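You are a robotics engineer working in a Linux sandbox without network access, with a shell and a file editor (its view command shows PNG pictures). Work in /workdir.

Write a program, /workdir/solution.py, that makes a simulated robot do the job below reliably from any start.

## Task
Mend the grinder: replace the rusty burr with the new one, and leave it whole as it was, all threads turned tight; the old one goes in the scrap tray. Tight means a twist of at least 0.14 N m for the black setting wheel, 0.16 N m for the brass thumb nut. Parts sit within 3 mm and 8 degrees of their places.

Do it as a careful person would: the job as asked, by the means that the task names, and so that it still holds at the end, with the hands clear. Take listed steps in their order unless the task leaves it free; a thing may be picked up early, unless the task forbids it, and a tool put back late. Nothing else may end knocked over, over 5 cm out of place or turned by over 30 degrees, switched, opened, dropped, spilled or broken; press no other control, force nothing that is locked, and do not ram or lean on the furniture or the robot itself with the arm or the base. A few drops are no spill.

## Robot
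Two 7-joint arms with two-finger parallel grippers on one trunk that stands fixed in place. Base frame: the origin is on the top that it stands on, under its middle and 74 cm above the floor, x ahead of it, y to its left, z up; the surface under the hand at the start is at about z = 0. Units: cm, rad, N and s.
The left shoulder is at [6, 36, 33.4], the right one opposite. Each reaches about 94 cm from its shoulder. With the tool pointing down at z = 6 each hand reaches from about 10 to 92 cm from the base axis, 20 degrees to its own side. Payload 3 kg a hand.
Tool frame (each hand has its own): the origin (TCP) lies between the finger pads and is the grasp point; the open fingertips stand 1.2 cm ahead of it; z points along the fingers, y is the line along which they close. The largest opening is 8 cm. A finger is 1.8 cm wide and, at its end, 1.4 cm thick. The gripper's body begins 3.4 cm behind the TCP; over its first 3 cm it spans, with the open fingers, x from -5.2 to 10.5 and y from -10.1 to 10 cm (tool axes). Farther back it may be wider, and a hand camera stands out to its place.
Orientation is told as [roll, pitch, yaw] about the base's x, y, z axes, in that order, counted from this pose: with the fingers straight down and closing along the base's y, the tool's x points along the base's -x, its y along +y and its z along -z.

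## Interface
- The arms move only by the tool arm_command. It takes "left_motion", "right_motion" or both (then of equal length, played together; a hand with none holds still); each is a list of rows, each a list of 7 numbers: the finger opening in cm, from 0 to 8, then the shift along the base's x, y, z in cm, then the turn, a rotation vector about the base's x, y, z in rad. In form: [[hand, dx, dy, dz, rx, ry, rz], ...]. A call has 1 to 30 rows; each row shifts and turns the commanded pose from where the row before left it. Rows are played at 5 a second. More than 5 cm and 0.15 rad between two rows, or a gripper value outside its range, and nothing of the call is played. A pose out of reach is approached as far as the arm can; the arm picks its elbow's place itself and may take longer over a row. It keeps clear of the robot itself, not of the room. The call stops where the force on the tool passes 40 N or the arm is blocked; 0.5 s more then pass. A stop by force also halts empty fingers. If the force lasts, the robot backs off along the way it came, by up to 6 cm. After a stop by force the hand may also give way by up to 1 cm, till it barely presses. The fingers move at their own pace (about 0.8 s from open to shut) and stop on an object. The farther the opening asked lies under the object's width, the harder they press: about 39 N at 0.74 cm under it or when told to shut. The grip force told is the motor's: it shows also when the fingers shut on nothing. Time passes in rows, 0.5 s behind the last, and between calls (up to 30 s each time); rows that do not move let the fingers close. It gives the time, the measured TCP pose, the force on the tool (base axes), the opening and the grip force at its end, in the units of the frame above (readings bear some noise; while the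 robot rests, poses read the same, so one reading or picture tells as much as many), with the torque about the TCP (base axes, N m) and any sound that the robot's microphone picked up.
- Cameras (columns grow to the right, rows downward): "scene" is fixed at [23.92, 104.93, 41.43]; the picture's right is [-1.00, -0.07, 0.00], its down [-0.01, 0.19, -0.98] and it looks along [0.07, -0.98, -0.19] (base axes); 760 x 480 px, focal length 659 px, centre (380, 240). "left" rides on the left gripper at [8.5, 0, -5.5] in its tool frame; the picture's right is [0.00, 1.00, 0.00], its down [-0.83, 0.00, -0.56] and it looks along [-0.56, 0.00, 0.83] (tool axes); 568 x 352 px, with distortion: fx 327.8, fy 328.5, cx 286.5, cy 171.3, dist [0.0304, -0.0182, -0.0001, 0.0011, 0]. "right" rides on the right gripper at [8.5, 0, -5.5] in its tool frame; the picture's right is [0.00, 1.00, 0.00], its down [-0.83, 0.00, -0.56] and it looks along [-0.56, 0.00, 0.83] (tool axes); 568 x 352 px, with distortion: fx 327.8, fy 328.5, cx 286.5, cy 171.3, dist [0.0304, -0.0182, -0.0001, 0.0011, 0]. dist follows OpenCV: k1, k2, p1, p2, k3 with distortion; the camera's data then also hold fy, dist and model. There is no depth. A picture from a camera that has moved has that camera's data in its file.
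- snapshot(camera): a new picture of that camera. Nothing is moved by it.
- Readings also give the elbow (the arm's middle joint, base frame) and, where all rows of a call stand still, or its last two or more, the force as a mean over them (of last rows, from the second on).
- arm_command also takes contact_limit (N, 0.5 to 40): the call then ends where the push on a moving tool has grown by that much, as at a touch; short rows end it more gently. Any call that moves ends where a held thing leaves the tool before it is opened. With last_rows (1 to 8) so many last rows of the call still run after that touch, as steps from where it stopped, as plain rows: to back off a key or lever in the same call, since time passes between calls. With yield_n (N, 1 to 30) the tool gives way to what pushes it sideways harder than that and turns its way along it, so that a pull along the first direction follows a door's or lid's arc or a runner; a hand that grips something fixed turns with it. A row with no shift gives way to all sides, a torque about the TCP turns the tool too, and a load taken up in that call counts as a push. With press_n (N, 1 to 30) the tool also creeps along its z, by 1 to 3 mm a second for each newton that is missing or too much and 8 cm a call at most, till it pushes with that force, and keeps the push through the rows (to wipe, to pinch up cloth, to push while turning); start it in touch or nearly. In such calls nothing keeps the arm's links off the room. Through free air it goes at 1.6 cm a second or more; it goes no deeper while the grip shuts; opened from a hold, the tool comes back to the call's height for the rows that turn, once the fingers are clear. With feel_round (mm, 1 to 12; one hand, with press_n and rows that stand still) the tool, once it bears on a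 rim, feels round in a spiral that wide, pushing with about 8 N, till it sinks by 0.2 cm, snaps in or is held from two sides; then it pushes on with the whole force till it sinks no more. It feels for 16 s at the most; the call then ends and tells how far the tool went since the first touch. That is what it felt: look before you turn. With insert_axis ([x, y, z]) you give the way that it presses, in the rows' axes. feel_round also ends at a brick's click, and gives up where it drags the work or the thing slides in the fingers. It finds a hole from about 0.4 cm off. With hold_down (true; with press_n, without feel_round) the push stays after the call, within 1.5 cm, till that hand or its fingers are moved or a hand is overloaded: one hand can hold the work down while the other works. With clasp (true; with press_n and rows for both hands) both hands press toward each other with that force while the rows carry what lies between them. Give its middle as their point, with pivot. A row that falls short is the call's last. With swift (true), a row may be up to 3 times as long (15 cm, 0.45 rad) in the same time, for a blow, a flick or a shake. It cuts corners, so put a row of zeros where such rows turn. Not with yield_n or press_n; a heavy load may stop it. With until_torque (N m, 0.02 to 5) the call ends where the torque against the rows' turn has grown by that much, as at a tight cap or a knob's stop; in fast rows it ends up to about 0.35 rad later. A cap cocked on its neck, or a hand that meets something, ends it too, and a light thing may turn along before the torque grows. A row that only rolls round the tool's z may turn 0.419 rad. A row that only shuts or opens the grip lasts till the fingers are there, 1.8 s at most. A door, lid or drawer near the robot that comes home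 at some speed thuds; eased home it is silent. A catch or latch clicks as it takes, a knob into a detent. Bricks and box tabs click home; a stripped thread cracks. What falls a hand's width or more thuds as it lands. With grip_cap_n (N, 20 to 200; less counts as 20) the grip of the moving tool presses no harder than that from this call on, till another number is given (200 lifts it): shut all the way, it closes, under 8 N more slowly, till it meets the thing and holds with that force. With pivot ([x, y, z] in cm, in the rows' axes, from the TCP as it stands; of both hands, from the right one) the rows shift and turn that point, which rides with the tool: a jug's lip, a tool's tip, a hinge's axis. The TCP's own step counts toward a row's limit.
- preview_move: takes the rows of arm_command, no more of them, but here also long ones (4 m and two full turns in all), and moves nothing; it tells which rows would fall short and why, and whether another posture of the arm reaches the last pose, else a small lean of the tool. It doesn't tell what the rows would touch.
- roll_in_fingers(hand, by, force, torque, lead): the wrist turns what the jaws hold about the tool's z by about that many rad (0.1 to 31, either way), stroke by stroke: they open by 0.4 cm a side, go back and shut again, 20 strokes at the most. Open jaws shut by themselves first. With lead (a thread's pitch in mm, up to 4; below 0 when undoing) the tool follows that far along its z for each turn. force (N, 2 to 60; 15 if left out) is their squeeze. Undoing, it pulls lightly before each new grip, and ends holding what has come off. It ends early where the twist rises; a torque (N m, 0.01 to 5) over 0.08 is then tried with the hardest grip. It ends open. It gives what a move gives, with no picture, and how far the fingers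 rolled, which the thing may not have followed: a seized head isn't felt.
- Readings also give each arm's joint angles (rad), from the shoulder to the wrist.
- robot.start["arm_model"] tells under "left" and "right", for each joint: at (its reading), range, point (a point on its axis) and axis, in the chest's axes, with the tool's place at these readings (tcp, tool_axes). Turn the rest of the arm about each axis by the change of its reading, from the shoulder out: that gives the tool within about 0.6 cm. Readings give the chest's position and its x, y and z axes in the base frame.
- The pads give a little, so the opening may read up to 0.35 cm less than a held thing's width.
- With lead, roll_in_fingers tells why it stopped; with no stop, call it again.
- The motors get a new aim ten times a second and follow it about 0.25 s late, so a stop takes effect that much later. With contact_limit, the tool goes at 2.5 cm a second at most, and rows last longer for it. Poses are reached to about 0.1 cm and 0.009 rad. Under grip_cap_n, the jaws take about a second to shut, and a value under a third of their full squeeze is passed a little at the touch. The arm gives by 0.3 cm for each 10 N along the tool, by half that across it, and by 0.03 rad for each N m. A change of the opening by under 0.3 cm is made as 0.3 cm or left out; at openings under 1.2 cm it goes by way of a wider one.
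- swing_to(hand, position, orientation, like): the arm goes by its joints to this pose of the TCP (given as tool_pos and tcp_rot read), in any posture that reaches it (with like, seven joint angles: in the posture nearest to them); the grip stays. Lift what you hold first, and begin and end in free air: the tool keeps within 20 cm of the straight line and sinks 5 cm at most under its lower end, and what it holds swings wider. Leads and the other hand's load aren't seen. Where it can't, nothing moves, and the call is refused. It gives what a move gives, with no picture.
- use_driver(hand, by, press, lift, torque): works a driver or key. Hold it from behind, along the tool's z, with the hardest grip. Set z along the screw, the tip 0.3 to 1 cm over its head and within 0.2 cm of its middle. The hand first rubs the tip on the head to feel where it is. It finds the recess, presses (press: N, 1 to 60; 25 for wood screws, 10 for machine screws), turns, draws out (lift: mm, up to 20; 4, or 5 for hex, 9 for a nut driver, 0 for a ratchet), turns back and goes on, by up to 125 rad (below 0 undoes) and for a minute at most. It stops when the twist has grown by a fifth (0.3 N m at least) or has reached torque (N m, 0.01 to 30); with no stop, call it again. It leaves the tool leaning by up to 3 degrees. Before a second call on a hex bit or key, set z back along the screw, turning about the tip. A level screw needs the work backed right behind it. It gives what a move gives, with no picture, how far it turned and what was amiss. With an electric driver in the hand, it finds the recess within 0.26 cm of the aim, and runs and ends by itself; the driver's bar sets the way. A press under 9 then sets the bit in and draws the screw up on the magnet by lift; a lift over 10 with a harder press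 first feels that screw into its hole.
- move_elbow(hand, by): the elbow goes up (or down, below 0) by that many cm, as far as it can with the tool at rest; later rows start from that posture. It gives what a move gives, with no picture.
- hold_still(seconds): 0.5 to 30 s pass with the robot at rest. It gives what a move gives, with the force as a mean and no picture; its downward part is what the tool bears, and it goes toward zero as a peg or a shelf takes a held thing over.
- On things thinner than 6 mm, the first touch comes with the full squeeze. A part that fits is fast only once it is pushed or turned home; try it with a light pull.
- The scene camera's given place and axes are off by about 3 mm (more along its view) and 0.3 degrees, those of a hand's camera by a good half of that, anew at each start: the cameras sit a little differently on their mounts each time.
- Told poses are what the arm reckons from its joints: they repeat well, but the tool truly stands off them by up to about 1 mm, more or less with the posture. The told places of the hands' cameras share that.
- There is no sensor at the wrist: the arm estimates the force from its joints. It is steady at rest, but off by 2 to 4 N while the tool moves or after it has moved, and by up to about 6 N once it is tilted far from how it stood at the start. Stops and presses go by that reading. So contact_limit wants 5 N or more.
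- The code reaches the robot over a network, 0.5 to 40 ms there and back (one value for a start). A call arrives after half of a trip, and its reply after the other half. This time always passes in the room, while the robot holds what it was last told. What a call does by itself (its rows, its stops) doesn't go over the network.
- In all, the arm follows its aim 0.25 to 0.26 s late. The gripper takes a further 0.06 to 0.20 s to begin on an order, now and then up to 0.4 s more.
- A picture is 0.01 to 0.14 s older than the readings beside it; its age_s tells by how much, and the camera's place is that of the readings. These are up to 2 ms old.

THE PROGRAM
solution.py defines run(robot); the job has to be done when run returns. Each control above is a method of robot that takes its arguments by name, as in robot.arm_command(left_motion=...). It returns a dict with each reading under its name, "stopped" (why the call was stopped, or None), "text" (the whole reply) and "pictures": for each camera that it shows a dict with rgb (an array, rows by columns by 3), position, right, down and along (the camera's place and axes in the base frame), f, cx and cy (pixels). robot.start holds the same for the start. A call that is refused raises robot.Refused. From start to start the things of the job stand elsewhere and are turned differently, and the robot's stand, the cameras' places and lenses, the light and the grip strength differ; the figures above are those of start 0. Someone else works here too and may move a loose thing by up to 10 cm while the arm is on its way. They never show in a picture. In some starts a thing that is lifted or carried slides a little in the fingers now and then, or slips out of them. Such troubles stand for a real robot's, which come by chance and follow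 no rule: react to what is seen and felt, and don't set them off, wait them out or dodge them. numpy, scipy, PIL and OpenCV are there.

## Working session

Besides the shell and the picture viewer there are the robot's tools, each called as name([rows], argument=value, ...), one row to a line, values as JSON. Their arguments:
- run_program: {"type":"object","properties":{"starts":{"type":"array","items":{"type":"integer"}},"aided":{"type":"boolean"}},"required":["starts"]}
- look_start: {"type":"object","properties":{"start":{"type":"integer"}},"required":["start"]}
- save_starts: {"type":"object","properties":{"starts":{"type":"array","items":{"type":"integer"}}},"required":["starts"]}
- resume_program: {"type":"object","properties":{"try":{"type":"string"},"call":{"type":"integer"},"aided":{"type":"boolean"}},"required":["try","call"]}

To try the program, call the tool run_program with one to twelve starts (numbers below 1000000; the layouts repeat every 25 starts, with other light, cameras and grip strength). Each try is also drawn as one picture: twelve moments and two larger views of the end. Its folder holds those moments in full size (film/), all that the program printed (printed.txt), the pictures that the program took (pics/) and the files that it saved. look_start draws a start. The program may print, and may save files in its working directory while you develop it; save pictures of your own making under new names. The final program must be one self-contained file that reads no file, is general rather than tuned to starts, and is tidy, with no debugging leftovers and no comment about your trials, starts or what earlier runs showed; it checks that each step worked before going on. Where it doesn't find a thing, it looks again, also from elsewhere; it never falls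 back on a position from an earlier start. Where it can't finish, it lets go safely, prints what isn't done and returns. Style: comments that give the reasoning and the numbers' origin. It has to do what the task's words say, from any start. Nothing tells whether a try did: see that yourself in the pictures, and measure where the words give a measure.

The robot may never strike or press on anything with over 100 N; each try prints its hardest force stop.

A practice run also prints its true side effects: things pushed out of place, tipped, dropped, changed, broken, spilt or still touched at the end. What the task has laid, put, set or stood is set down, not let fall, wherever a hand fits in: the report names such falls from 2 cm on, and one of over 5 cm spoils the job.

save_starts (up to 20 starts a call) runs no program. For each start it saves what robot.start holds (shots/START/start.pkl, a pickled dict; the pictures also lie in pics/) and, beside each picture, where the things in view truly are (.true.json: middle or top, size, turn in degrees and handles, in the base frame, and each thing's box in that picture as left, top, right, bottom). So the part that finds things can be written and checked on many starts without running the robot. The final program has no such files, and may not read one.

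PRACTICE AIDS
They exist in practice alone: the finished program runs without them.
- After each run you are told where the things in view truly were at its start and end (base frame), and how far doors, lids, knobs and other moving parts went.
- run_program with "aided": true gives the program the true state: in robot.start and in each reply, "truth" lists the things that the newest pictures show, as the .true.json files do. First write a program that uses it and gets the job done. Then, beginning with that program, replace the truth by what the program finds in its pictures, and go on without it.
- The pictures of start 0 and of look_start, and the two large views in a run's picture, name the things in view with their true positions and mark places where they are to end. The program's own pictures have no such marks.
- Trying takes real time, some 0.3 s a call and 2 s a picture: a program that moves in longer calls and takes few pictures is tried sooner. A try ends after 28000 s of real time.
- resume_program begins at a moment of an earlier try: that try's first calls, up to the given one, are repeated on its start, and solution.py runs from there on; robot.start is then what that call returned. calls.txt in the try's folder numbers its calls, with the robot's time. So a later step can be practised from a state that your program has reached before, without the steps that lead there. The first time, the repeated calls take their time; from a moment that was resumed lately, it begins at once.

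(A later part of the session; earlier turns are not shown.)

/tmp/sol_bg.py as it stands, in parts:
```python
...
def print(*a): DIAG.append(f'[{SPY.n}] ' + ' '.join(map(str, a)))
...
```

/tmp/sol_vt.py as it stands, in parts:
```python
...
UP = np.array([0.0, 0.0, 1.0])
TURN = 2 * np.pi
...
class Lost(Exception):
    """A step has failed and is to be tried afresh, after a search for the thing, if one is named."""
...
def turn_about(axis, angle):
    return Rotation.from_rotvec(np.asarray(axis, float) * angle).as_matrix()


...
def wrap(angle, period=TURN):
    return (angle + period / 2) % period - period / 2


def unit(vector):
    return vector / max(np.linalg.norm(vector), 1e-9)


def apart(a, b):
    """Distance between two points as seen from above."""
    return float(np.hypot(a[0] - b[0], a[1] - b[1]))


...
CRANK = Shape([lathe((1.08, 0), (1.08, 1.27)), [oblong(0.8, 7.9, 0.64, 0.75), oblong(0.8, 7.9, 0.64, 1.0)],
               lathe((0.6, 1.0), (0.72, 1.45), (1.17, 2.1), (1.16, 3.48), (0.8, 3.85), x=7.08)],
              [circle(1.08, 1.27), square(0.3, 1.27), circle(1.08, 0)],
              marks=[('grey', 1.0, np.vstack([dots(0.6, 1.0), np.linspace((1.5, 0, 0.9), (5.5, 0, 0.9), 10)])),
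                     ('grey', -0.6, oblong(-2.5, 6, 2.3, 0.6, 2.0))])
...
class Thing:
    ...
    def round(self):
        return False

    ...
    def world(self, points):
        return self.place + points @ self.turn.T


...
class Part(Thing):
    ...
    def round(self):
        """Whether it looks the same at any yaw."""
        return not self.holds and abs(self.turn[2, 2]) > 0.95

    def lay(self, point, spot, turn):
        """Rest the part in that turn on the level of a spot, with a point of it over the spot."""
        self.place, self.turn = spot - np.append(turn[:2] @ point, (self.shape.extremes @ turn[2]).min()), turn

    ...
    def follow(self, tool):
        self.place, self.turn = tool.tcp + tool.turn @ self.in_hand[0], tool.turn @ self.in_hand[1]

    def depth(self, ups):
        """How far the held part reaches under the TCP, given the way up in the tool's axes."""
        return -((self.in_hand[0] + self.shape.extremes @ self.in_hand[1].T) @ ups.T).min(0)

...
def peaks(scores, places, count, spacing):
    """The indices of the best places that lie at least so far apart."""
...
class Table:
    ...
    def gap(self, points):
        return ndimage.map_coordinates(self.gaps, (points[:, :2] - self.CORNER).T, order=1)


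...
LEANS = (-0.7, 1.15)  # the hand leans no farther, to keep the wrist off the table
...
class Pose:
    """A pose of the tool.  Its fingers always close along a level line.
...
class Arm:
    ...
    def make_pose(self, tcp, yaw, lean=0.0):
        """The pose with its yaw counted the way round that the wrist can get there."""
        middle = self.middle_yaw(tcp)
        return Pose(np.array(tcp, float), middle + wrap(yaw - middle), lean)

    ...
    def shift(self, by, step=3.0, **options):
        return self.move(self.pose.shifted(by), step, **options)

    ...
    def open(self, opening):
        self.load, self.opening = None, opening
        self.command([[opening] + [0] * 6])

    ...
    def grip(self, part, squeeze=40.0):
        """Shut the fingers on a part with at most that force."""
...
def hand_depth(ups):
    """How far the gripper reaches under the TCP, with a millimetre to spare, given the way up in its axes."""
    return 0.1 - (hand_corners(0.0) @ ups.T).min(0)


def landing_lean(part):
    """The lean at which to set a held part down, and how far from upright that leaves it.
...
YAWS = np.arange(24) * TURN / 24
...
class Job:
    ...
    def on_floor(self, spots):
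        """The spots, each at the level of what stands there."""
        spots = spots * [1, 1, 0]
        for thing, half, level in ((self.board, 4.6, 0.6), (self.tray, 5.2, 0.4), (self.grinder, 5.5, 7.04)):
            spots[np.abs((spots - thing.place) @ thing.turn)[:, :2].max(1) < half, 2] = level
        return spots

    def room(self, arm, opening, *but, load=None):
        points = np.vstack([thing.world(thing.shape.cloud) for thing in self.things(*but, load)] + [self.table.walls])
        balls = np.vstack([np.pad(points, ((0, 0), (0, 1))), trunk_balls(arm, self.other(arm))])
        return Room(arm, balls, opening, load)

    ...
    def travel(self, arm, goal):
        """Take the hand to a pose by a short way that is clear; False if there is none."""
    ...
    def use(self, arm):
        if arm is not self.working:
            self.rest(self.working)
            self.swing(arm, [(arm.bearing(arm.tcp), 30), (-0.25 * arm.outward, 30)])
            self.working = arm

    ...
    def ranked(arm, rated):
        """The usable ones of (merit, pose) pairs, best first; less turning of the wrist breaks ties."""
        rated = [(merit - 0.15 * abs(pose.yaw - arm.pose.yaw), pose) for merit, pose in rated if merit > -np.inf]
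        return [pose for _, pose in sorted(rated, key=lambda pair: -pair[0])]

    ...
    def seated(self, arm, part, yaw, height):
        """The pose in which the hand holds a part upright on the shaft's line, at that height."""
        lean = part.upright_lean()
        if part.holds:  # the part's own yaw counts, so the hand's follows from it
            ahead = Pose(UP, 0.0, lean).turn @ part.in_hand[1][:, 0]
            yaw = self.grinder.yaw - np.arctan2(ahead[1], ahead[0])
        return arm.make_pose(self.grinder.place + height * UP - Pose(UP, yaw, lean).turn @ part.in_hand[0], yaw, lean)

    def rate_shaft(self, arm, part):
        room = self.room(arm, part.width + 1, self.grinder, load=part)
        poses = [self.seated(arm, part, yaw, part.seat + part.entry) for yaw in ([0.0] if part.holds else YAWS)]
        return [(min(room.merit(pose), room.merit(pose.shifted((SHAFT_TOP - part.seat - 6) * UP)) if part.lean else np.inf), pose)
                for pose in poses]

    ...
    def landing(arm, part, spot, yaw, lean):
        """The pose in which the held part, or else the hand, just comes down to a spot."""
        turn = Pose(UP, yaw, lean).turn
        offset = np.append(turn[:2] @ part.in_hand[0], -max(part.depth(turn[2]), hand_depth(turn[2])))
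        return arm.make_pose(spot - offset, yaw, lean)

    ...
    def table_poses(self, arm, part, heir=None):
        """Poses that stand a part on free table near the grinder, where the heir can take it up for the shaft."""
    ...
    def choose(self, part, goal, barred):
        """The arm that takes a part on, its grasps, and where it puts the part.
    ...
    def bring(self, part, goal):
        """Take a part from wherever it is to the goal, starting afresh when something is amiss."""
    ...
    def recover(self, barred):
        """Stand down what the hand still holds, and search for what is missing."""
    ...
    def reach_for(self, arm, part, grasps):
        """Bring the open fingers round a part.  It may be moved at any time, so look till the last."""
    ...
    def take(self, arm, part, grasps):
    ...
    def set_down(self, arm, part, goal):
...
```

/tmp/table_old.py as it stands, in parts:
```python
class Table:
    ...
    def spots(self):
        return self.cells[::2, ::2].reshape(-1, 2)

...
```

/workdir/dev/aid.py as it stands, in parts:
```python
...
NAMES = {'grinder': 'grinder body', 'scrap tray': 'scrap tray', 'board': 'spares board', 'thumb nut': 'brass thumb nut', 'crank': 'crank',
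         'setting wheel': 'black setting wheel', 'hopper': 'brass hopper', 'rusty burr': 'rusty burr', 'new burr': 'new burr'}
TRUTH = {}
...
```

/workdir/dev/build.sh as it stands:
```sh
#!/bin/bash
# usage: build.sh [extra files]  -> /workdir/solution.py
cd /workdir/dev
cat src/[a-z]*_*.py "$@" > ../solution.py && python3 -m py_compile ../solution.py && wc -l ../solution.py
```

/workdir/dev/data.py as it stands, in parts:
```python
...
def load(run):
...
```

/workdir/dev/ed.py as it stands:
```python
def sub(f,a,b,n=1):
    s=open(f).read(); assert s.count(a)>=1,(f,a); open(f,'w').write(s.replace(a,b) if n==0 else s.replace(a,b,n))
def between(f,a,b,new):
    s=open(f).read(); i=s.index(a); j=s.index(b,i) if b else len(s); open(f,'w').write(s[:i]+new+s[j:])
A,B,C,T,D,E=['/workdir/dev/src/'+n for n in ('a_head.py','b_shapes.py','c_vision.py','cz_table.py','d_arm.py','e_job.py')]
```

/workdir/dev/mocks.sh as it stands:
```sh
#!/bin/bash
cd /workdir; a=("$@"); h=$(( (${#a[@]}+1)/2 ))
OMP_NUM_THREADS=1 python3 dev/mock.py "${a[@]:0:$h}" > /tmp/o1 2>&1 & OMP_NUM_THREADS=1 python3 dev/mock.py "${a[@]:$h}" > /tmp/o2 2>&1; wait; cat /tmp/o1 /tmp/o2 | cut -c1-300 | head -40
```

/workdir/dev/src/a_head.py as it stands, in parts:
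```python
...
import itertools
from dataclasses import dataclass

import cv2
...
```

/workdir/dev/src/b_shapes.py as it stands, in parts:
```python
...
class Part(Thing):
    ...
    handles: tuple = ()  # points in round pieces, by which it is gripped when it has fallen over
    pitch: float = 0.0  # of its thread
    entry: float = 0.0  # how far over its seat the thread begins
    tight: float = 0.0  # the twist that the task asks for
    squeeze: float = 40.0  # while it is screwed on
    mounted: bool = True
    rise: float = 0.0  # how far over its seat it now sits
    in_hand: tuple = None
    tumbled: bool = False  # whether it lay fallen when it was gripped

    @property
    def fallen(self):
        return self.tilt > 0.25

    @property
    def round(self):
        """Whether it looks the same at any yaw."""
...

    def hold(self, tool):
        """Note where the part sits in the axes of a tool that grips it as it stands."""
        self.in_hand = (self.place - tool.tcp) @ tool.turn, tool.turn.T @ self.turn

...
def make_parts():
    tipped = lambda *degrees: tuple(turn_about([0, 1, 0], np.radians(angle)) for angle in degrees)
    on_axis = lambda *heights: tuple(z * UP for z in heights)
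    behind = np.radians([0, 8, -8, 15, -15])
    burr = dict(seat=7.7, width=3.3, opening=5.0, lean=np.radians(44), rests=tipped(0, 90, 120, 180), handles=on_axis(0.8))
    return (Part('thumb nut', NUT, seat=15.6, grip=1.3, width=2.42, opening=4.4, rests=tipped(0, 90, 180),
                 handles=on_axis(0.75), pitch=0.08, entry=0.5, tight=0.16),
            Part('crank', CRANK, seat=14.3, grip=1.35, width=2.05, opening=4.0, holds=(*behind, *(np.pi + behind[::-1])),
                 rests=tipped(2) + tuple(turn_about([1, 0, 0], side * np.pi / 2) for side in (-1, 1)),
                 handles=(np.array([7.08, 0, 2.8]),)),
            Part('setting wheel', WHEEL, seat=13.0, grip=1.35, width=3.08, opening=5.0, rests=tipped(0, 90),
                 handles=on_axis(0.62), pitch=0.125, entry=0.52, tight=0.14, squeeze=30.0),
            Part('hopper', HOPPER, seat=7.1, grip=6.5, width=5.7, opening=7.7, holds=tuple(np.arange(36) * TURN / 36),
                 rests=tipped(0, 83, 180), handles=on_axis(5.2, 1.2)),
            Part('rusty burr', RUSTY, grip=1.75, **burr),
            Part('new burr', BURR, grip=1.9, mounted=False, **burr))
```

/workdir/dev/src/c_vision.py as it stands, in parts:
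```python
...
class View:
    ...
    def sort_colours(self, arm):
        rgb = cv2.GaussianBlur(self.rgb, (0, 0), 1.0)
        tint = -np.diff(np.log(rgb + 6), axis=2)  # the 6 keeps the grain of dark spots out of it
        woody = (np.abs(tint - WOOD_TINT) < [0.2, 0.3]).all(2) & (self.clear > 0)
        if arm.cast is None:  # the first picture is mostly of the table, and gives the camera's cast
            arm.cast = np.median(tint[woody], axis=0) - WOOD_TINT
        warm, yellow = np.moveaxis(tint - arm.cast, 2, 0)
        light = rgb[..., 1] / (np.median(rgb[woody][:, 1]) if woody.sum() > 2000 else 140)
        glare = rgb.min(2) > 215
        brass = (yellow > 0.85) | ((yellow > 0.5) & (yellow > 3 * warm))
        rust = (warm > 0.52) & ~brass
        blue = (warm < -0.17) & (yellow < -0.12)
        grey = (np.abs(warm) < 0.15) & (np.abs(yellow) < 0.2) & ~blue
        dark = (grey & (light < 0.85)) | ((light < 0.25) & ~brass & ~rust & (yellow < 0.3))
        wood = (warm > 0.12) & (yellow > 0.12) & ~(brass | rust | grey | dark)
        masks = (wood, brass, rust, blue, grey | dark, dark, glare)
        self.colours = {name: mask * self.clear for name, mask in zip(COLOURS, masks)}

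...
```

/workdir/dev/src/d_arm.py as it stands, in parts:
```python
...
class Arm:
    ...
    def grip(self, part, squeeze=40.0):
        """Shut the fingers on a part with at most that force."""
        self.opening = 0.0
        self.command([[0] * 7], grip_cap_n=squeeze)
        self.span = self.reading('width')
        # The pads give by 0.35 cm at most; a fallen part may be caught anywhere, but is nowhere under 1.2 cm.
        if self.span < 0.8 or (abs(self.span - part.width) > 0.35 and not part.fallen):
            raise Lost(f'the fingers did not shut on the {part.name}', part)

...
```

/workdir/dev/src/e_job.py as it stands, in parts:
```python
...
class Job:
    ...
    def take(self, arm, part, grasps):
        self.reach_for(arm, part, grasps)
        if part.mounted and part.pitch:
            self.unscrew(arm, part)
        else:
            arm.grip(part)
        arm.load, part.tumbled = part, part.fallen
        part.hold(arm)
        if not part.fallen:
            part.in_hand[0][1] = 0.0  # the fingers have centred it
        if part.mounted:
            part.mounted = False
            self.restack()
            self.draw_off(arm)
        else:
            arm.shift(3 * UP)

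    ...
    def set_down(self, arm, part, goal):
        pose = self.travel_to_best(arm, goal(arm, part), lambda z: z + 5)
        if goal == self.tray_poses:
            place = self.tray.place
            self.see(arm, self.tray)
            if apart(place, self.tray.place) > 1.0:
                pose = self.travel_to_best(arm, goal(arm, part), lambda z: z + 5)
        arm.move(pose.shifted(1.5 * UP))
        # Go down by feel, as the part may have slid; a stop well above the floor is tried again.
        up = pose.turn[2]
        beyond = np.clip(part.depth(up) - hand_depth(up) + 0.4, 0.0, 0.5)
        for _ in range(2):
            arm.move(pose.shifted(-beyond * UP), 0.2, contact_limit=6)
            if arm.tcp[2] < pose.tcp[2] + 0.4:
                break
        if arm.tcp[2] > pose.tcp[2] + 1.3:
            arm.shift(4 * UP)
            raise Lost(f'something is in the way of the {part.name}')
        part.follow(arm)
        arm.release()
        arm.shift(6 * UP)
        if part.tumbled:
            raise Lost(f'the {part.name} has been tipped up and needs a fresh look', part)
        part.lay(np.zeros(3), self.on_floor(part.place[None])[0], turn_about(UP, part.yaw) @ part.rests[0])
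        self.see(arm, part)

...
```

```bash
cd /workdir; cat > /tmp/e6.py <<'EOF'
import sys; sys.path.insert(0,'/workdir/dev')
from ed import *
sub(C,"rust = (warm > 0.52) & ~brass","rust = (warm > 0.33) & (warm > np.minimum(yellow + 0.09, 0.52)) & ~brass")
EOF
python3 /tmp/e6.py; grep -n "Trying\|DROP\|recognise" /tmp/mock34.txt | cut -c1-170 | head -14;  grep -n "Trying\|DROP\|recognise" /tmp/mock26.txt | cut -c1-170 | head -24; sed -n '/def grasps/,/def choose/p' dev/src/e_job.py
```

```text
2:   DROP ('thumb n', [47, -16], 180)
4:[81] Trying again: the thumb nut slipped out of the fingers.
5:   recognise 98 thumb nut q 1.02 views 2 at [ 47.2 -15.6   1.1] tilt 0 yaw 2; true [47.1, -15.7, 0.7] 180 -31
16:[543] Trying again: the thumb nut does not take its thread.
17:[557] Trying again: the fingers did not shut on the thumb nut.
18:[577] Trying again: the fingers did not shut on the thumb nut.
19:[597] Trying again: the fingers did not shut on the thumb nut.
20:[617] Trying again: the fingers did not shut on the thumb nut.
21:[637] Trying again: the fingers did not shut on the thumb nut.
22:[657] Trying again: the fingers did not shut on the thumb nut.
23:[677] Trying again: the fingers did not shut on the thumb nut.
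24:[697] Trying again: the fingers did not shut on the thumb nut.
25:[717] Trying again: the fingers did not shut on the thumb nut.
26:[737] Trying again: the fingers did not shut on the thumb nut.
3:   DROP ('crank', [38, -13], 90)
5:[102] Trying again: the crank slipped out of the fingers.
6:   recognise 116 crank q 0.98 views 2 at [ 37.8 -13.4   1.2] tilt 90 yaw 58; true [37.8, -13.4, 1.2] 90 58
7:[137] Trying again: the crank has been tipped up and needs a fresh look.
8:   recognise 151 crank q 0.97 views 2 at [ 43.6 -19.6   1.2] tilt 90 yaw 120; true [43.6, -19.7, 1.2] 90 120
9:[173] Trying again: the crank has been tipped up and needs a fresh look.
10:   recognise 187 crank q 0.98 views 2 at [ 34.3 -31.8   1.7] tilt 2 yaw -46; true [34.2, -31.8, 1.7] 2 -46
13:   DROP ('hopper', [13, -12], 180)
15:[248] Trying again: the hopper slipped out of the fingers.
16:   recognise 262 hopper q 0.78 views 2 at [ 13.3 -12.    2.4] tilt 180 yaw -90; true [13.3, -12.1, 2.4] 180 31
17:[274] Trying again: the left arm finds no way there.
18:   DROP ('hopper', [12, -11], 180)
20:[276] Trying again: the hopper slipped out of the fingers.
21:   recognise 292 hopper q 0.78 views 2 at [ 11.6 -11.1   2.4] tilt 180 yaw 91; true [11.6, -11.1, 2.4] 180 -166
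22:[314] Trying again: the hopper has been tipped up and needs a fresh look.
23:   recognise 324 hopper q 0.95 views 1 at [24.6 19.8  2.8] tilt 83 yaw 58; true [24.6, 19.8, 2.8] 83 58
24:[344] Trying again: the hopper has been tipped up and needs a fresh look.
25:   recognise 354 hopper q 0.94 views 1 at [24.4 19.4  2.8] tilt 83 yaw 60; true [24.4, 19.4, 2.8] 83 60
26:[374] Trying again: the hopper has been tipped up and needs a fresh look.
27:   recognise 384 hopper q 0.96 views 1 at [24.3 19.2  2.8] tilt 83 yaw 60; true [24.3, 19.2, 2.8] 83 60
28:[404] Trying again: the hopper has been tipped up and needs a fresh look.
29:   recognise 414 hopper q 0.96 views 1 at [24.3 19.2  2.8] tilt 83 yaw 60; true [24.3, 19.2, 2.8] 83 60
30:[434] Trying again: the hopper has been tipped up and needs a fresh look.
31:   recognise 444 hopper q 0.95 views 1 at [24.3 19.2  2.8] tilt 83 yaw 60; true [24.3, 19.2, 2.8] 83 60
    def grasps(self, arm, part, for_shaft):
        """Poses at which to grip a part, best first; for_shaft, only those with which it can go on there."""
        if part.mounted and part.pitch:
            return [Pose(part.place + part.grip * UP, yaw) for yaw in np.linspace(*self.stroke(arm, part), 5)]
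        under = self.grinder if part.mounted else self.board if apart(part.place, self.board.place) < 7 else None
        if part.fallen:
            return self.ranked(arm, self.rate_righting(arm, part, self.room(arm, part.opening, under)))
        room = self.room(arm, part.opening, part, under)
        # The palm would meet the shaft's top, so a burr goes on and off it in a leaning hand.
        # Otherwise the hand leans only to keep away from something close by.
        leans = [part.lean] if part.mounted or for_shaft else [0.0, -0.3, 0.4, -0.5, 0.8]
        rated, at_shaft = [], None
        for lean in leans:
            height = max(part.grip, hand_depth(Pose(UP, 0.0, lean).turn[2]) + 0.25 * (part.place[2] > 0.3 and not part.mounted))
            if height > part.grip + 0.5:
                continue
            for hold in part.holds or YAWS:
                pose = arm.make_pose(part.place + height * UP, part.yaw - hold, lean)
                merit = room.merit(pose) - (3 + 2 * abs(lean)) * (lean != leans[0])
                if for_shaft and merit > -np.inf:
                    if part.holds or at_shaft is None:
                        part.hold(pose)
                        at_shaft = max(merit for merit, _ in self.rate_shaft(arm, part))
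                    merit = min(merit, at_shaft) + 0.2 * merit
                if part is self.crank:  # best squarely across the bar, with the knob away from the camera
                    merit -= 4 * abs(wrap(hold, np.pi)) + 3 * (np.cos(hold) < 0)
                rated.append((merit, pose))
        return self.ranked(arm, rated)

    @staticmethod
    def rate_righting(arm, part, room):
        """Grasps of a fallen part, rated by how far leaning the other way then raises it.

        Gripped across its axis it goes from its side to upright, or from upside down to its side.
        Gripped by its ends it stays as it lies, but can be taken out of a tight place.
        """
        x, y, z = part.turn[:, 2]
        floor = part.world(part.shape.extremes)[:, 2].min()
        rated = []
        for quarter, askew in itertools.product(range(4), (0.0, -0.25, 0.25, -0.5, 0.5)):
            yaw = np.arctan2(y, x) + quarter * TURN / 4 + askew
            handles = part.handles if quarter % 2 == 0 or abs(z) > 0.95 else [part.shape.corners[0].mean(0) * [0, 0, 1]]
            for handle, lean in itertools.product(handles, np.linspace(*LEANS, 19)):
                turn = Pose(UP, yaw, lean).turn
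                tcp = part.world(handle) - 0.4 * turn[:, 2]  # toward the fingertips, where the hand is freer to lean
                lift = max(floor + hand_depth(turn[2]) + 0.15 * (floor > 0.3) - tcp[2], 0)
                pose = arm.make_pose(tcp + lift * UP, yaw, lean)
                if lift < 0.35 and room.merit(pose) > -np.inf:
                    part.hold(pose)
                    tilt = max(landing_lean(part)[1], 0.2)
                    rated.append((room.merit(pose) - 8 * tilt - 0.5 * abs(lean - 0.3) - 4 * abs(askew) * (abs(z) < 0.95), pose))
        return rated

    def seated(self, arm, part, yaw, height):
        """The pose in which the hand holds a part upright on the shaft's line, at that height."""
        lean = part.upright_lean()
        if part.holds:  # the part's own yaw counts, so the hand's follows from it
            ahead = Pose(UP, 0.0, lean).turn @ part.in_hand[1][:, 0]
            yaw = self.grinder.yaw - np.arctan2(ahead[1], ahead[0])
        return arm.make_pose(self.grinder.place + height * UP - Pose(UP, yaw, lean).turn @ part.in_hand[0], yaw, lean)

    def rate_shaft(self, arm, part):
        room = self.room(arm, part.width + 1, self.grinder, load=part)
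        poses = [self.seated(arm, part, yaw, part.seat + part.entry) for yaw in ([0.0] if part.holds else YAWS)]
        return [(min(room.merit(pose), room.merit(pose.shifted((SHAFT_TOP - part.seat - 6) * UP)) if part.lean else np.inf), pose)
                for pose in poses]

    def shaft_poses(self, arm, part):
        return self.ranked(arm, self.rate_shaft(arm, part))

    @staticmethod
    def landing(arm, part, spot, yaw, lean):
        """The pose in which the held part, or else the hand, just comes down to a spot."""
        turn = Pose(UP, yaw, lean).turn
        offset = np.append(turn[:2] @ part.in_hand[0], -max(part.depth(turn[2]), hand_depth(turn[2])))
        return arm.make_pose(spot - offset, yaw, lean)

    def tray_poses(self, arm, part):
        """A leaning hand is low at its back; so near the rim it leans less, and the burr rocks upright."""
        room = self.room(arm, part.width + 1, load=part)
        rated = []
        for lean in {round(np.clip(part.upright_lean(), 0, most), 2) for most in (0.0, 0.3, 0.55)}:
            for yaw in self.tray.yaw + YAWS:
                pose = self.landing(arm, part, self.tray.place + 0.4 * UP, yaw, lean)
                rated.append((room.merit(pose) + lean, pose))
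        return self.ranked(arm, rated)

    def table_poses(self, arm, part, heir=None):
        """Poses that stand a part on free table near the grinder, where the heir can take it up for the shaft."""
        heir = heir or (self.mechanic if not part.lean else arm)
        spots = self.table.cells[ndimage.binary_erosion(self.table.top, iterations=4)]
        away = lambda point: np.hypot(*(spots - point).T[:2])
        scores = 0.5 * np.minimum(self.table.gap(spots), 14) - 0.25 * np.maximum(away(self.grinder.place), 19)
        for user in {arm, heir}:
            scores -= 0.4 * np.maximum(np.abs(away(user.shoulder) - 50) - 12, 0)
        # The gripper is 21 cm long: count room up to 11 cm from all that stands about, and 14 from the robot.
        bounds = [(thing.world(thing.shape.cloud.mean(0)), np.ptp(thing.shape.cloud[:, 0]) / 2, 11) for thing in self.things(part)]
        bounds += [(np.zeros(3), 7, 14)] + [(user.shoulder, 11, 14) for user in self.arms]
        for middle, radius, plenty in bounds:
            scores += np.where(away(middle) > radius + 5, 0.4 * np.minimum(away(middle) - radius, plenty), -np.inf)
        room, heirs_room = self.room(arm, part.opening, load=part), self.room(heir, part.opening, part)
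        lean = landing_lean(part)[0]
        rated = []
        for index in peaks(scores, spots, 70, 4.0):
            poses = [self.landing(arm, part, spots[index], yaw, lean) for yaw in YAWS]
            if part is self.crank:  # its knob needs the table under it, too
                knobs = np.array([pose.tcp + pose.turn @ part.in_hand[1] @ [9, 0, 0] for pose in poses])
                poses = [pose for pose, gap in zip(poses, self.table.gap(knobs)) if gap > 4]
            if heir is not arm or abs(part.lean - lean) > 0.1:
                merits = [heirs_room.merit(heir.make_pose(spots[index] + part.grip * UP, yaw, part.lean)) for yaw in YAWS]
                scores[index] += np.sort(merits)[-3]  # with a choice of ways, as the robot may refuse some
            best = self.ranked(arm, [(room.merit(pose) + scores[index], pose) for pose in poses])
            rated += [(room.merit(pose) + scores[index], pose) for pose in best[:4:3]]
            if len(rated) >= 12:
                break
        return self.ranked(arm, rated)

    def choose(self, part, goal, barred):
```

```bash
cd /workdir; for s in 27 31 36 41; do ls -l --time-style=full-iso runs/026_start$s/diag.txt runs/026_start$s/calls.txt runs/026_start$s/pics/000_scene.png | awk '{print $7,$9}'; done; ls -l --time-style=full-iso /tmp/bg1.txt | awk '{print $7}'; ls runs/026_start27; python3 - <<'EOF'
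import pickle
L=pickle.load(open('/workdir/runs/026_start27/log.pkl','rb'))
for e in L:
    for t in e['reply'].get('truth',[]):
        if t['name']=='crank' and 105<e['n']<190 and e['call']=='snapshot': print(e['n'],e['why'][-4:-1],t, e['arms']['left']['tcp'].round(1), e['belief']['crank'][0].round(1))
EOF
```

```text
00:00:00.000000000 runs/026_start27/calls.txt
14:39:06.302696967 runs/026_start27/diag.txt
00:00:00.000000000 runs/026_start27/pics/000_scene.png
00:00:00.000000000 runs/026_start31/calls.txt
14:40:55.732089828 runs/026_start31/diag.txt
00:00:00.000000000 runs/026_start31/pics/000_scene.png
00:00:00.000000000 runs/026_start36/calls.txt
14:42:02.043969578 runs/026_start36/diag.txt
00:00:00.000000000 runs/026_start36/pics/000_scene.png
00:00:00.000000000 runs/026_start41/calls.txt
14:41:21.174400689 runs/026_start41/diag.txt
00:00:00.000000000 runs/026_start41/pics/000_scene.png
15:22:22.837821015
calls.txt
diag.txt
film
film.png
fits.pkl
log.pkl
pics
printed.txt
solution.py
113 ['overviews', 'look_at', '<genexpr>'] {'name': 'crank', 'centre': [12.5, -19.7, 1.3], 'size': [9.3, 2.4, 4.0], 'yaw': 17.0, 'tilt': 77, 'foot_top_z': [-0.5, 3.2]} [ 17.7 -17.7  28.7] [ 14.9 -14.9   7. ]
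117 ['<genexpr>', 'look_at', '<genexpr>'] {'name': 'crank', 'centre': [12.5, -19.7, 1.3], 'size': [9.3, 2.4, 4.0], 'yaw': 17.0, 'tilt': 77, 'foot_top_z': [-0.5, 3.2]} [ 11.9 -17.5   9.7] [ 14.9 -14.9   7. ]
124 ['<genexpr>', 'look_at', '<genexpr>'] {'name': 'crank', 'centre': [12.5, -19.7, 1.3], 'size': [9.3, 2.4, 4.0], 'yaw': 17.0, 'tilt': 77, 'foot_top_z': [-0.5, 3.2]} [  8.3 -17.8  10.4] [ 14.9 -14.9   7. ]
132 ['take', 'reach_for', 'see'] {'name': 'crank', 'centre': [12.5, -19.7, 1.3], 'size': [9.3, 2.4, 4.0], 'yaw': 17.0, 'tilt': 77, 'foot_top_z': [-0.5, 3.2]} [ 16.  -19.3   7.5] [  8.4 -18.6   1.1]
135 ['take', 'reach_for', 'see'] {'name': 'crank', 'centre': [12.5, -19.7, 1.3], 'size': [9.3, 2.4, 4.0], 'yaw': 17.0, 'tilt': 77, 'foot_top_z': [-0.5, 3.2]} [ 16.  -19.3   1.5] [  8.4 -18.9   1.1]
158 ['overviews', 'look_at', '<genexpr>'] {'name': 'crank', 'centre': [15.9, -22.6, 1.9], 'size': [9.3, 2.4, 4.0], 'yaw': -76.0, 'tilt': 2, 'foot_top_z': [-0.2, 4.1]} [ 18.8 -20.   28.8] [ 15.  -19.    0.4]
162 ['<genexpr>', 'look_at', '<genexpr>'] {'name': 'crank', 'centre': [17.5, -20.0, 1.9], 'size': [9.3, 2.4, 4.0], 'yaw': -75.0, 'tilt': 2, 'foot_top_z': [-0.2, 4.1]} [ 18.9 -17.9   9.7] [ 15.  -19.    0.4]
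167 ['<genexpr>', 'look_at', '<genexpr>'] {'name': 'crank', 'centre': [19.0, -17.4, 1.9], 'size': [9.3, 2.4, 4.0], 'yaw': -75.0, 'tilt': 2, 'foot_top_z': [-0.2, 4.1]} [ 14.9 -17.4  10.4] [ 15.  -19.    0.4]
172 ['<genexpr>', 'look_at', '<genexpr>'] {'name': 'crank', 'centre': [19.0, -17.4, 1.9], 'size': [9.3, 2.4, 4.0], 'yaw': -75.0, 'tilt': 2, 'foot_top_z': [-0.2, 4.1]} [ 19.9 -24.    9.8] [ 15. -19.   0.]
176 ['<genexpr>', 'look_at', '<genexpr>'] {'name': 'crank', 'centre': [19.0, -17.4, 1.9], 'size': [9.3, 2.4, 4.0], 'yaw': -75.0, 'tilt': 2, 'foot_top_z': [-0.2, 4.1]} [ 17.3 -23.6  10.5] [ 15. -19.   0.]
180 ['overviews', 'look_at', '<genexpr>'] {'name': 'crank', 'centre': [19.0, -17.4, 1.9], 'size': [9.3, 2.4, 4.0], 'yaw': -75.0, 'tilt': 2, 'foot_top_z': [-0.2, 4.1]} [ 18.8 -20.   28.8] [ 15. -19.   0.]
184 ['<genexpr>', 'look_at', '<genexpr>'] {'name': 'crank', 'centre': [19.0, -17.4, 1.9], 'size': [9.3, 2.4, 4.0], 'yaw': -75.0, 'tilt': 2, 'foot_top_z': [-0.2, 4.1]} [ 19.2 -13.5  10.4] [ 15. -19.   0.]
188 ['<genexpr>', 'look_at', '<genexpr>'] {'name': 'crank', 'centre': [19.0, -17.4, 1.9], 'size': [9.3, 2.4, 4.0], 'yaw': -75.0, 'tilt': 2, 'foot_top_z': [-0.2, 4.1]} [ 16.4 -13.5  10.5] [ 15. -19.   0.]
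```

View /workdir/runs/026_start27/film.png

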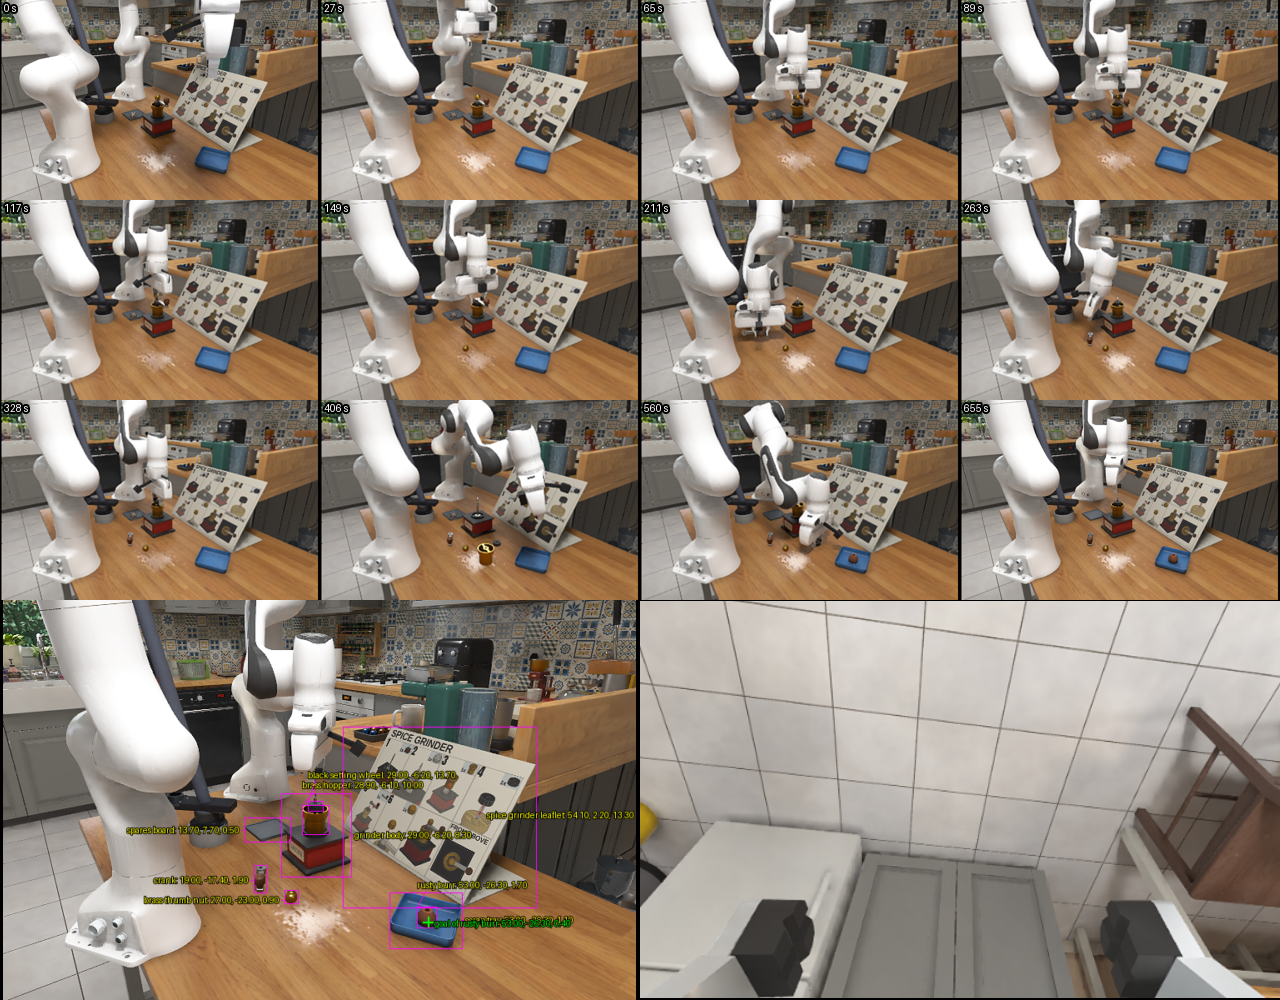

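```bash
cd /workdir; cat > /tmp/e7.py <<'EOF'
import sys; sys.path.insert(0,'/workdir/dev')
from ed import *
sub(A,"from dataclasses import dataclass\n","from dataclasses import dataclass, replace\n")
between(E,"        under = self.grinder if part.mounted","    def seated(self",'''        under = self.grinder if part.mounted else self.board if apart(part.place, self.board.place) < 7 else None
        # The palm would meet the shaft's top, so a burr goes on and off it in a leaning hand.
        # Otherwise the hand leans only to keep away from something close by.
        leans = [part.lean] if part.mounted or for_shaft else [0.0, -0.3, 0.4, 0.8]
        rated = [] if part.fallen else self.rate_upright(arm, part, self.room(arm, part.opening, part, under), leans)
        if for_shaft:
            at_shaft = None
            for index, (merit, pose) in enumerate(rated):
                if part.holds or at_shaft is None:
                    part.hold(pose)
                    at_shaft = max(merit for merit, _ in self.rate_shaft(arm, part))
                rated[index] = min(merit, at_shaft) + 0.5 * merit, pose
        elif not rated and not part.mounted:
            rated = self.rate_anyhow(arm, part, self.room(arm, part.opening, under))
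        return self.ranked(arm, rated)

    @staticmethod
    def rate_upright(arm, part, room, leans):
        """Grasps of an upright part about its axis."""
        rated = []
        for lean, hold in itertools.product(leans, part.holds or YAWS):
            on_board = 0.3 < part.place[2] < 1  # which has a rim
            height = max(part.grip, hand_depth(Pose(UP, 0.0, lean).turn[2]) + 0.25 * on_board)
            pose = arm.make_pose(part.place + height * UP, part.yaw - hold, lean)
            merit = room.merit(pose) - (3 + 2 * abs(lean)) * (lean != leans[0])
            if part.shape is CRANK:  # best squarely across the bar, with the knob away from the camera
                merit -= 4 * abs(wrap(hold, np.pi)) + 3 * (np.cos(hold) < 0)
            rated += [(merit, pose)] * (merit > -np.inf)
        return rated

    @staticmethod
    def rate_anyhow(arm, part, room):
        """Grasps of a part as it lies, rated by how far leaning the other way then raises it.

        Gripped across its axis it goes from its side to upright, or from upside down to its side.
        Gripped by its ends it stays as it lies, but can be taken out of a tight place.
        """
        x, y, z = part.turn[:, 2]
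        floor = part.world(part.shape.extremes)[:, 2].min()
        rated = []
        for quarter, askew in itertools.product(range(4), (0.0, -0.25, 0.25, -0.5, 0.5)):
            yaw = np.arctan2(y, x) + quarter * TURN / 4 + askew
            handles = part.handles if quarter % 2 == 0 or abs(z) > 0.95 else [part.shape.corners[0].mean(0) * UP]
            for handle, lean in itertools.product(handles, np.linspace(*LEANS, 19)):
                turn = Pose(UP, yaw, lean).turn
                tcp = part.world(handle) - 0.4 * turn[:, 2]  # toward the fingertips, where the hand is freer to lean
                lift = max(floor + hand_depth(turn[2]) + 0.15 * (floor > 0.3) - tcp[2], 0)
                pose = arm.make_pose(tcp + lift * UP, yaw, lean)
                merit = room.merit(pose) if lift < 0.35 else -np.inf
                if merit > -np.inf:
                    part.hold(pose)
                    merit -= 8 * max(landing_lean(part)[1], 0.2) + 0.5 * abs(lean - 0.3) + 4 * abs(askew) * (abs(z) < 0.95)
                    rated.append((merit, pose))
        return rated

''')
between(E,"        lean = landing_lean(part)[0]\n","    def choose(self",'''        lean = landing_lean(part)[0]
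        retraced = heir is arm and abs(part.lean - lean) < 0.1 and not part.tumbled  # taken up as it is put down
        rated, good = [], 0
        for index in peaks(scores, spots, 70, 4.0):
            poses = [self.landing(arm, part, spots[index], yaw, lean) for yaw in YAWS]
            ends = np.array([pose.tcp + pose.turn @ (part.in_hand[0] + part.in_hand[1] @ point) for pose in poses for point in part.handles[:1]])
            poses = self.ranked(arm, [(room.merit(pose), pose) for pose, gap in zip(poses, self.table.gap(ends)) if gap > 5])
            for _ in range(2 if retraced else 3):
                if poses:
                    outlook = 0.0 if retraced else self.outlook(heir, heirs_room, part, poses[0])
                    rated.append((scores[index] + room.merit(poses[0]) + outlook, poses[0]))
                    good += outlook >= 0
                    poses = [pose for pose in poses if abs(pose.yaw - poses[0].yaw) > 0.7]
            if good >= 12 or len(rated) >= 36:
                break
        return self.ranked(arm, rated)

    def outlook(self, arm, room, part, pose):
        """How well an arm could take up a part that is let go of at a pose: by the third best way, as some may be refused."""
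        part = replace(part)
        part.follow(pose)
        part.come_to_rest(part.place * [1, 1, 0])
        rated = self.rate_anyhow(arm, part, room) if part.fallen else self.rate_upright(arm, part, room, [part.lean])
        return sorted([-20.0] * 3 + [merit for merit, _ in rated])[-3]

''')
sub(B,"    def hold(self, tool):",'''    def come_to_rest(self, spot):
        """Where it goes when let go of over a spot: upright if tipped by under 45 degrees, else on its side."""
        on_side = self.tilt > TURN / 8
        self.turn = turn_about(unit(np.cross(self.turn[:, 2], UP)), self.tilt - on_side * TURN / 4) @ self.turn
        self.lay(np.zeros(3), spot, self.turn if on_side else turn_about(UP, self.yaw) @ self.rests[0])

    def hold(self, tool):''')
sub(B,"tumbled: bool = False  # whether it lay fallen when it was gripped","tumbled: bool = False  # whether it was gripped as it lay, rather than upright about its axis")
sub(E,"""        if part.tumbled:
            raise Lost(f'the {part.name} has been tipped up and needs a fresh look', part)
        part.lay(np.zeros(3), self.on_floor(part.place[None])[0], turn_about(UP, part.yaw) @ part.rests[0])
""","""        part.come_to_rest(self.on_floor(part.place[None])[0])
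        if part.tumbled:
            raise Lost(f'the {part.name} needs a fresh look', part)
""")
sub(E,"""        self.reach_for(arm, part, grasps)
""","""        self.reach_for(arm, part, grasps)
        part.tumbled = part.fallen or apart(arm.tcp, part.place) > 0.5
""")
sub(E,"        arm.load, part.tumbled = part, part.fallen\n","        arm.load = part\n")
sub(E,"        if not part.fallen:\n            part.in_hand[0][1] = 0.0","        if not part.tumbled:\n            part.in_hand[0][1] = 0.0")
sub(D,"> 0.35 and not part.fallen)","> 0.35 and not part.tumbled)")
sub(B,"rests=tipped(2) + tuple(turn_about([1, 0, 0], side * np.pi / 2) for side in (-1, 1)),","rests=tipped(2) + tuple(turn_about([1, 0, 0], angle) for angle in np.radians([77, -77, 105, -105])),")
EOF
python3 /tmp/e7.py; dev/build.sh aid.py; time SEED=2 DROP=0.025 dev/mocks.sh 26 27 29 33
```

```text
1834 ../solution.py
26 ll not whole it > -np.inf)              ~~~~~~~~~~~~~~~~^~~~~~~~~~~~~~~~~~~ TypeError: can't multiply sequence by non-int of type 'numpy.bool'  t 128 calls 88 retries 0 []
27 ll not whole it > -np.inf)              ~~~~~~~~~~~~~~~~^~~~~~~~~~~~~~~~~~~ TypeError: can't multiply sequence by non-int of type 'numpy.bool'  t 122 calls 87 retries 0 []
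29 ll not whole it > -np.inf)              ~~~~~~~~~~~~~~~~^~~~~~~~~~~~~~~~~~~ TypeError: can't multiply sequence by non-int of type 'numpy.bool'  t 122 calls 87 retries 0 []
33 ll not whole it > -np.inf)              ~~~~~~~~~~~~~~~~^~~~~~~~~~~~~~~~~~~ TypeError: can't multiply sequence by non-int of type 'numpy.bool'  t 121 calls 87 retries 0 []
real	0m22.091s
user	0m39.400s
sys	0m2.698s
```

```bash
cd /workdir; python3 - <<'EOF'
import sys; sys.path.insert(0,'/workdir/dev')
from ed import *
sub(E,"            rated += [(merit, pose)] * (merit > -np.inf)\n","            if merit > -np.inf:\n                rated.append((merit, pose))\n")
sub(E,"""            ends = np.array([pose.tcp + pose.turn @ (part.in_hand[0] + part.in_hand[1] @ point) for pose in poses for point in part.handles[:1]])
            poses = self.ranked(arm, [(room.merit(pose), pose) for pose, gap in zip(poses, self.table.gap(ends)) if gap > 5])
""","""            handles = spots[index] + [pose.turn @ part.in_hand[1] @ part.handles[0] for pose in poses]  # the crank's is far out
            poses = self.ranked(arm, [(room.merit(pose), pose) for pose, gap in zip(poses, self.table.gap(handles)) if gap > 4])
""")
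EOF
dev/build.sh aid.py; time SEED=2 DROP=0.025 dev/mocks.sh 26 27 29 33
cat > dev/sab.py <<'EOF'


# ======================= practice only: flips and drops on purpose =======================
SIGN = [1.0]
_landing_lean = landing_lean
def landing_lean(part):
    if SIGN[0] > 0: return _landing_lean(part)
    leans = np.linspace(*LEANS, 60)
    ups = np.column_stack([np.sin(leans), 0 * leans, -np.cos(leans)])
    falls = np.maximum(hand_depth(ups) - part.depth(ups), 0)
    tilts = np.arccos(np.clip(-ups @ part.in_hand[1][:, 2], -1, 1))
    best = np.argmin(np.where(falls < 1.2, np.maximum(tilts - 0.3, 0) + 0.2 * tilts + 0.08 * falls + 0.01 * np.abs(leans), np.inf))
    return leans[best], tilts[best]
def true_tilt(part): return TRUTH[NAMES[part.name]]['tilt']
class Sab(Job):
    def find_again(self, part):
        self.missing.append(part); self.recover(set())
    def flip(self, part):
        for k in range(3):
            arm = self.working; SIGN[0] = -1
            try:
                room = self.room(arm, part.opening, self.board)
                grasps = self.ranked(arm, self.rate_anyhow(arm, part, room))
                self.reach_for(arm, part, grasps); part.tumbled = True; arm.grip(part); arm.load = part; part.hold(arm); arm.shift(3 * UP)
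                self.outlook = lambda *a: 0.0
                self.set_down(arm, part, self.table_poses)
            except Lost as e: print('flip:', e)
            finally: SIGN[0] = 1; self.__dict__.pop('outlook', None)
            axis = part.turn[:, 2]; self.find_again(part)
            if part is self.wheel and part.fallen and part.turn[:, 2] @ axis < 0:
                part.lay(np.array([0, 0, .62]), part.world(np.array([0, 0, .62])) * [1, 1, 0], turn_about(UP, np.pi) @ part.turn)
            print('flip', k, part.name, 'true tilt', true_tilt(part), 'believed', round(np.degrees(part.tilt)))
            if true_tilt(part) > 150 or (k and true_tilt(part) < 10 and part is self.wheel): break
        if true_tilt(part) > 150 and part.tilt < 2.5 and part is not self.wheel:
            part.lay(np.zeros(3), part.world(part.shape.extremes.mean(0)) * [1, 1, 0], turn_about([0, 1, 0], np.pi)); print('MISREAD, set from truth')
    def toss(self, part, z, lean):
        try:
            arm, grasps, _ = self.choose(part, self.table_poses, set()); self.use(arm); self.take(arm, part, grasps)
            for pose in self.table_poses(arm, part)[:8]:
                if self.travel(arm, Pose(pose.tcp * [1, 1, 0] + z * UP, pose.yaw, lean)): break
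            part.follow(arm); arm.open(8.0); self.robot.hold_still(seconds=1.0)
        except Lost as e: print('toss:', e)
        self.find_again(part); print('tossed', part.name, 'true tilt', true_tilt(part), 'believed', round(np.degrees(part.tilt)))
        self.stand_up(part)
    def stand_up(self, part):
        self.bring(part, self.table_poses); print('STANDS', part.name, 'true tilt', true_tilt(part))
    def steps(self):
        steps = list(Job.steps(self)); yield steps[0]
        n = int(self.robot.start['truth_start']) if 'truth_start' in self.robot.start else None
        plan = min(PLANS, key=lambda p: apart(p, self.grinder.place)); count, name, acts = PLANS[plan]
        yield from steps[1:1 + count]
        part = getattr(self, name)
        for act in acts:
            if act == 'flip': yield f'flip the {part.name}', lambda: self.flip(part)
            elif act == 'up': yield f'stand up the {part.name}', lambda: self.stand_up(part)
            elif act == 'on': yield f'put on the {part.name}', lambda: self.bring(part, self.shaft_poses)
            elif isinstance(act, str): part = getattr(self, act)
            else: yield f'toss the {part.name}', lambda: self.toss(part, *act)
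JOB = Sab
EOF
python3 - <<'EOF'
import pickle,glob
for n in (25,26,28,30,32,33,35,38,39,40,42,43,44,45,46,49):
    r=sorted(glob.glob(f'/workdir/runs/02[0-5]*_start{n}'))[-1]; L=pickle.load(open(r+'/log.pkl','rb')); print(n,r[-11:],L[-1]['belief']['grinder'][0].round(1), sum('left the tool' in (e['reply'].get('stopped') or '') for e in L))
EOF
```

```text
1835 ../solution.py
26 lllllrrlllll WHOLE [629] DONE cpu 110 t 793 calls 629 retries 6 [('crank', [38, -13], 77), ('rusty b', [62, -44], 180)]
27 lllll not whole [254] STOPPED put the rusty burr in the tray: no hand can get at the rusty burr t 319 calls 254 retries 3 [('crank', [9, -17], 77), ('rusty b', [41, -9], 120)]
29 llllllllllll WHOLE [631] DONE cpu 106 t 765 calls 631 retries 5 [('setting', [37, -6], 90), ('thumb n', [42, -18], 0)]
33 llllll not whole [233] STOPPED put on the new burr: no hand can get at the new burr t 311 calls 233 retries 1 [('new bur', [29, -1], 120)]
real	2m49.310s
user	5m1.994s
sys	0m5.764s
Traceback (most recent call last):
  File "<stdin>", line 3, in <module>
AttributeError: 'NoneType' object has no attribute 'round'
```

```bash
cd /workdir; python3 - <<'EOF'
import pickle,glob
for n in (25,26,28,30,32,33,35,38,39,40,42,43,44,45,46,49):
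    r=sorted(glob.glob(f'/workdir/runs/02[0-5]*_start{n}'))[-1]; L=pickle.load(open(r+'/log.pkl','rb'))
    g=[t['centre'] for e in L for t in e['reply'].get('truth',[]) if t['name']=='grinder body']
    print(n,r[-11:],g[:1], sum('left the tool' in (e['reply'].get('stopped') or '') for e in L))
EOF
```

```text
25 020_start25 [[27.8, 21.3, 8.3]] 0Traceback (most recent call last):
  File "<stdin>", line 3, in <module>
FileNotFoundError: [Errno 2] No such file or directory: '/workdir/runs/024_start26/log.pkl'
```

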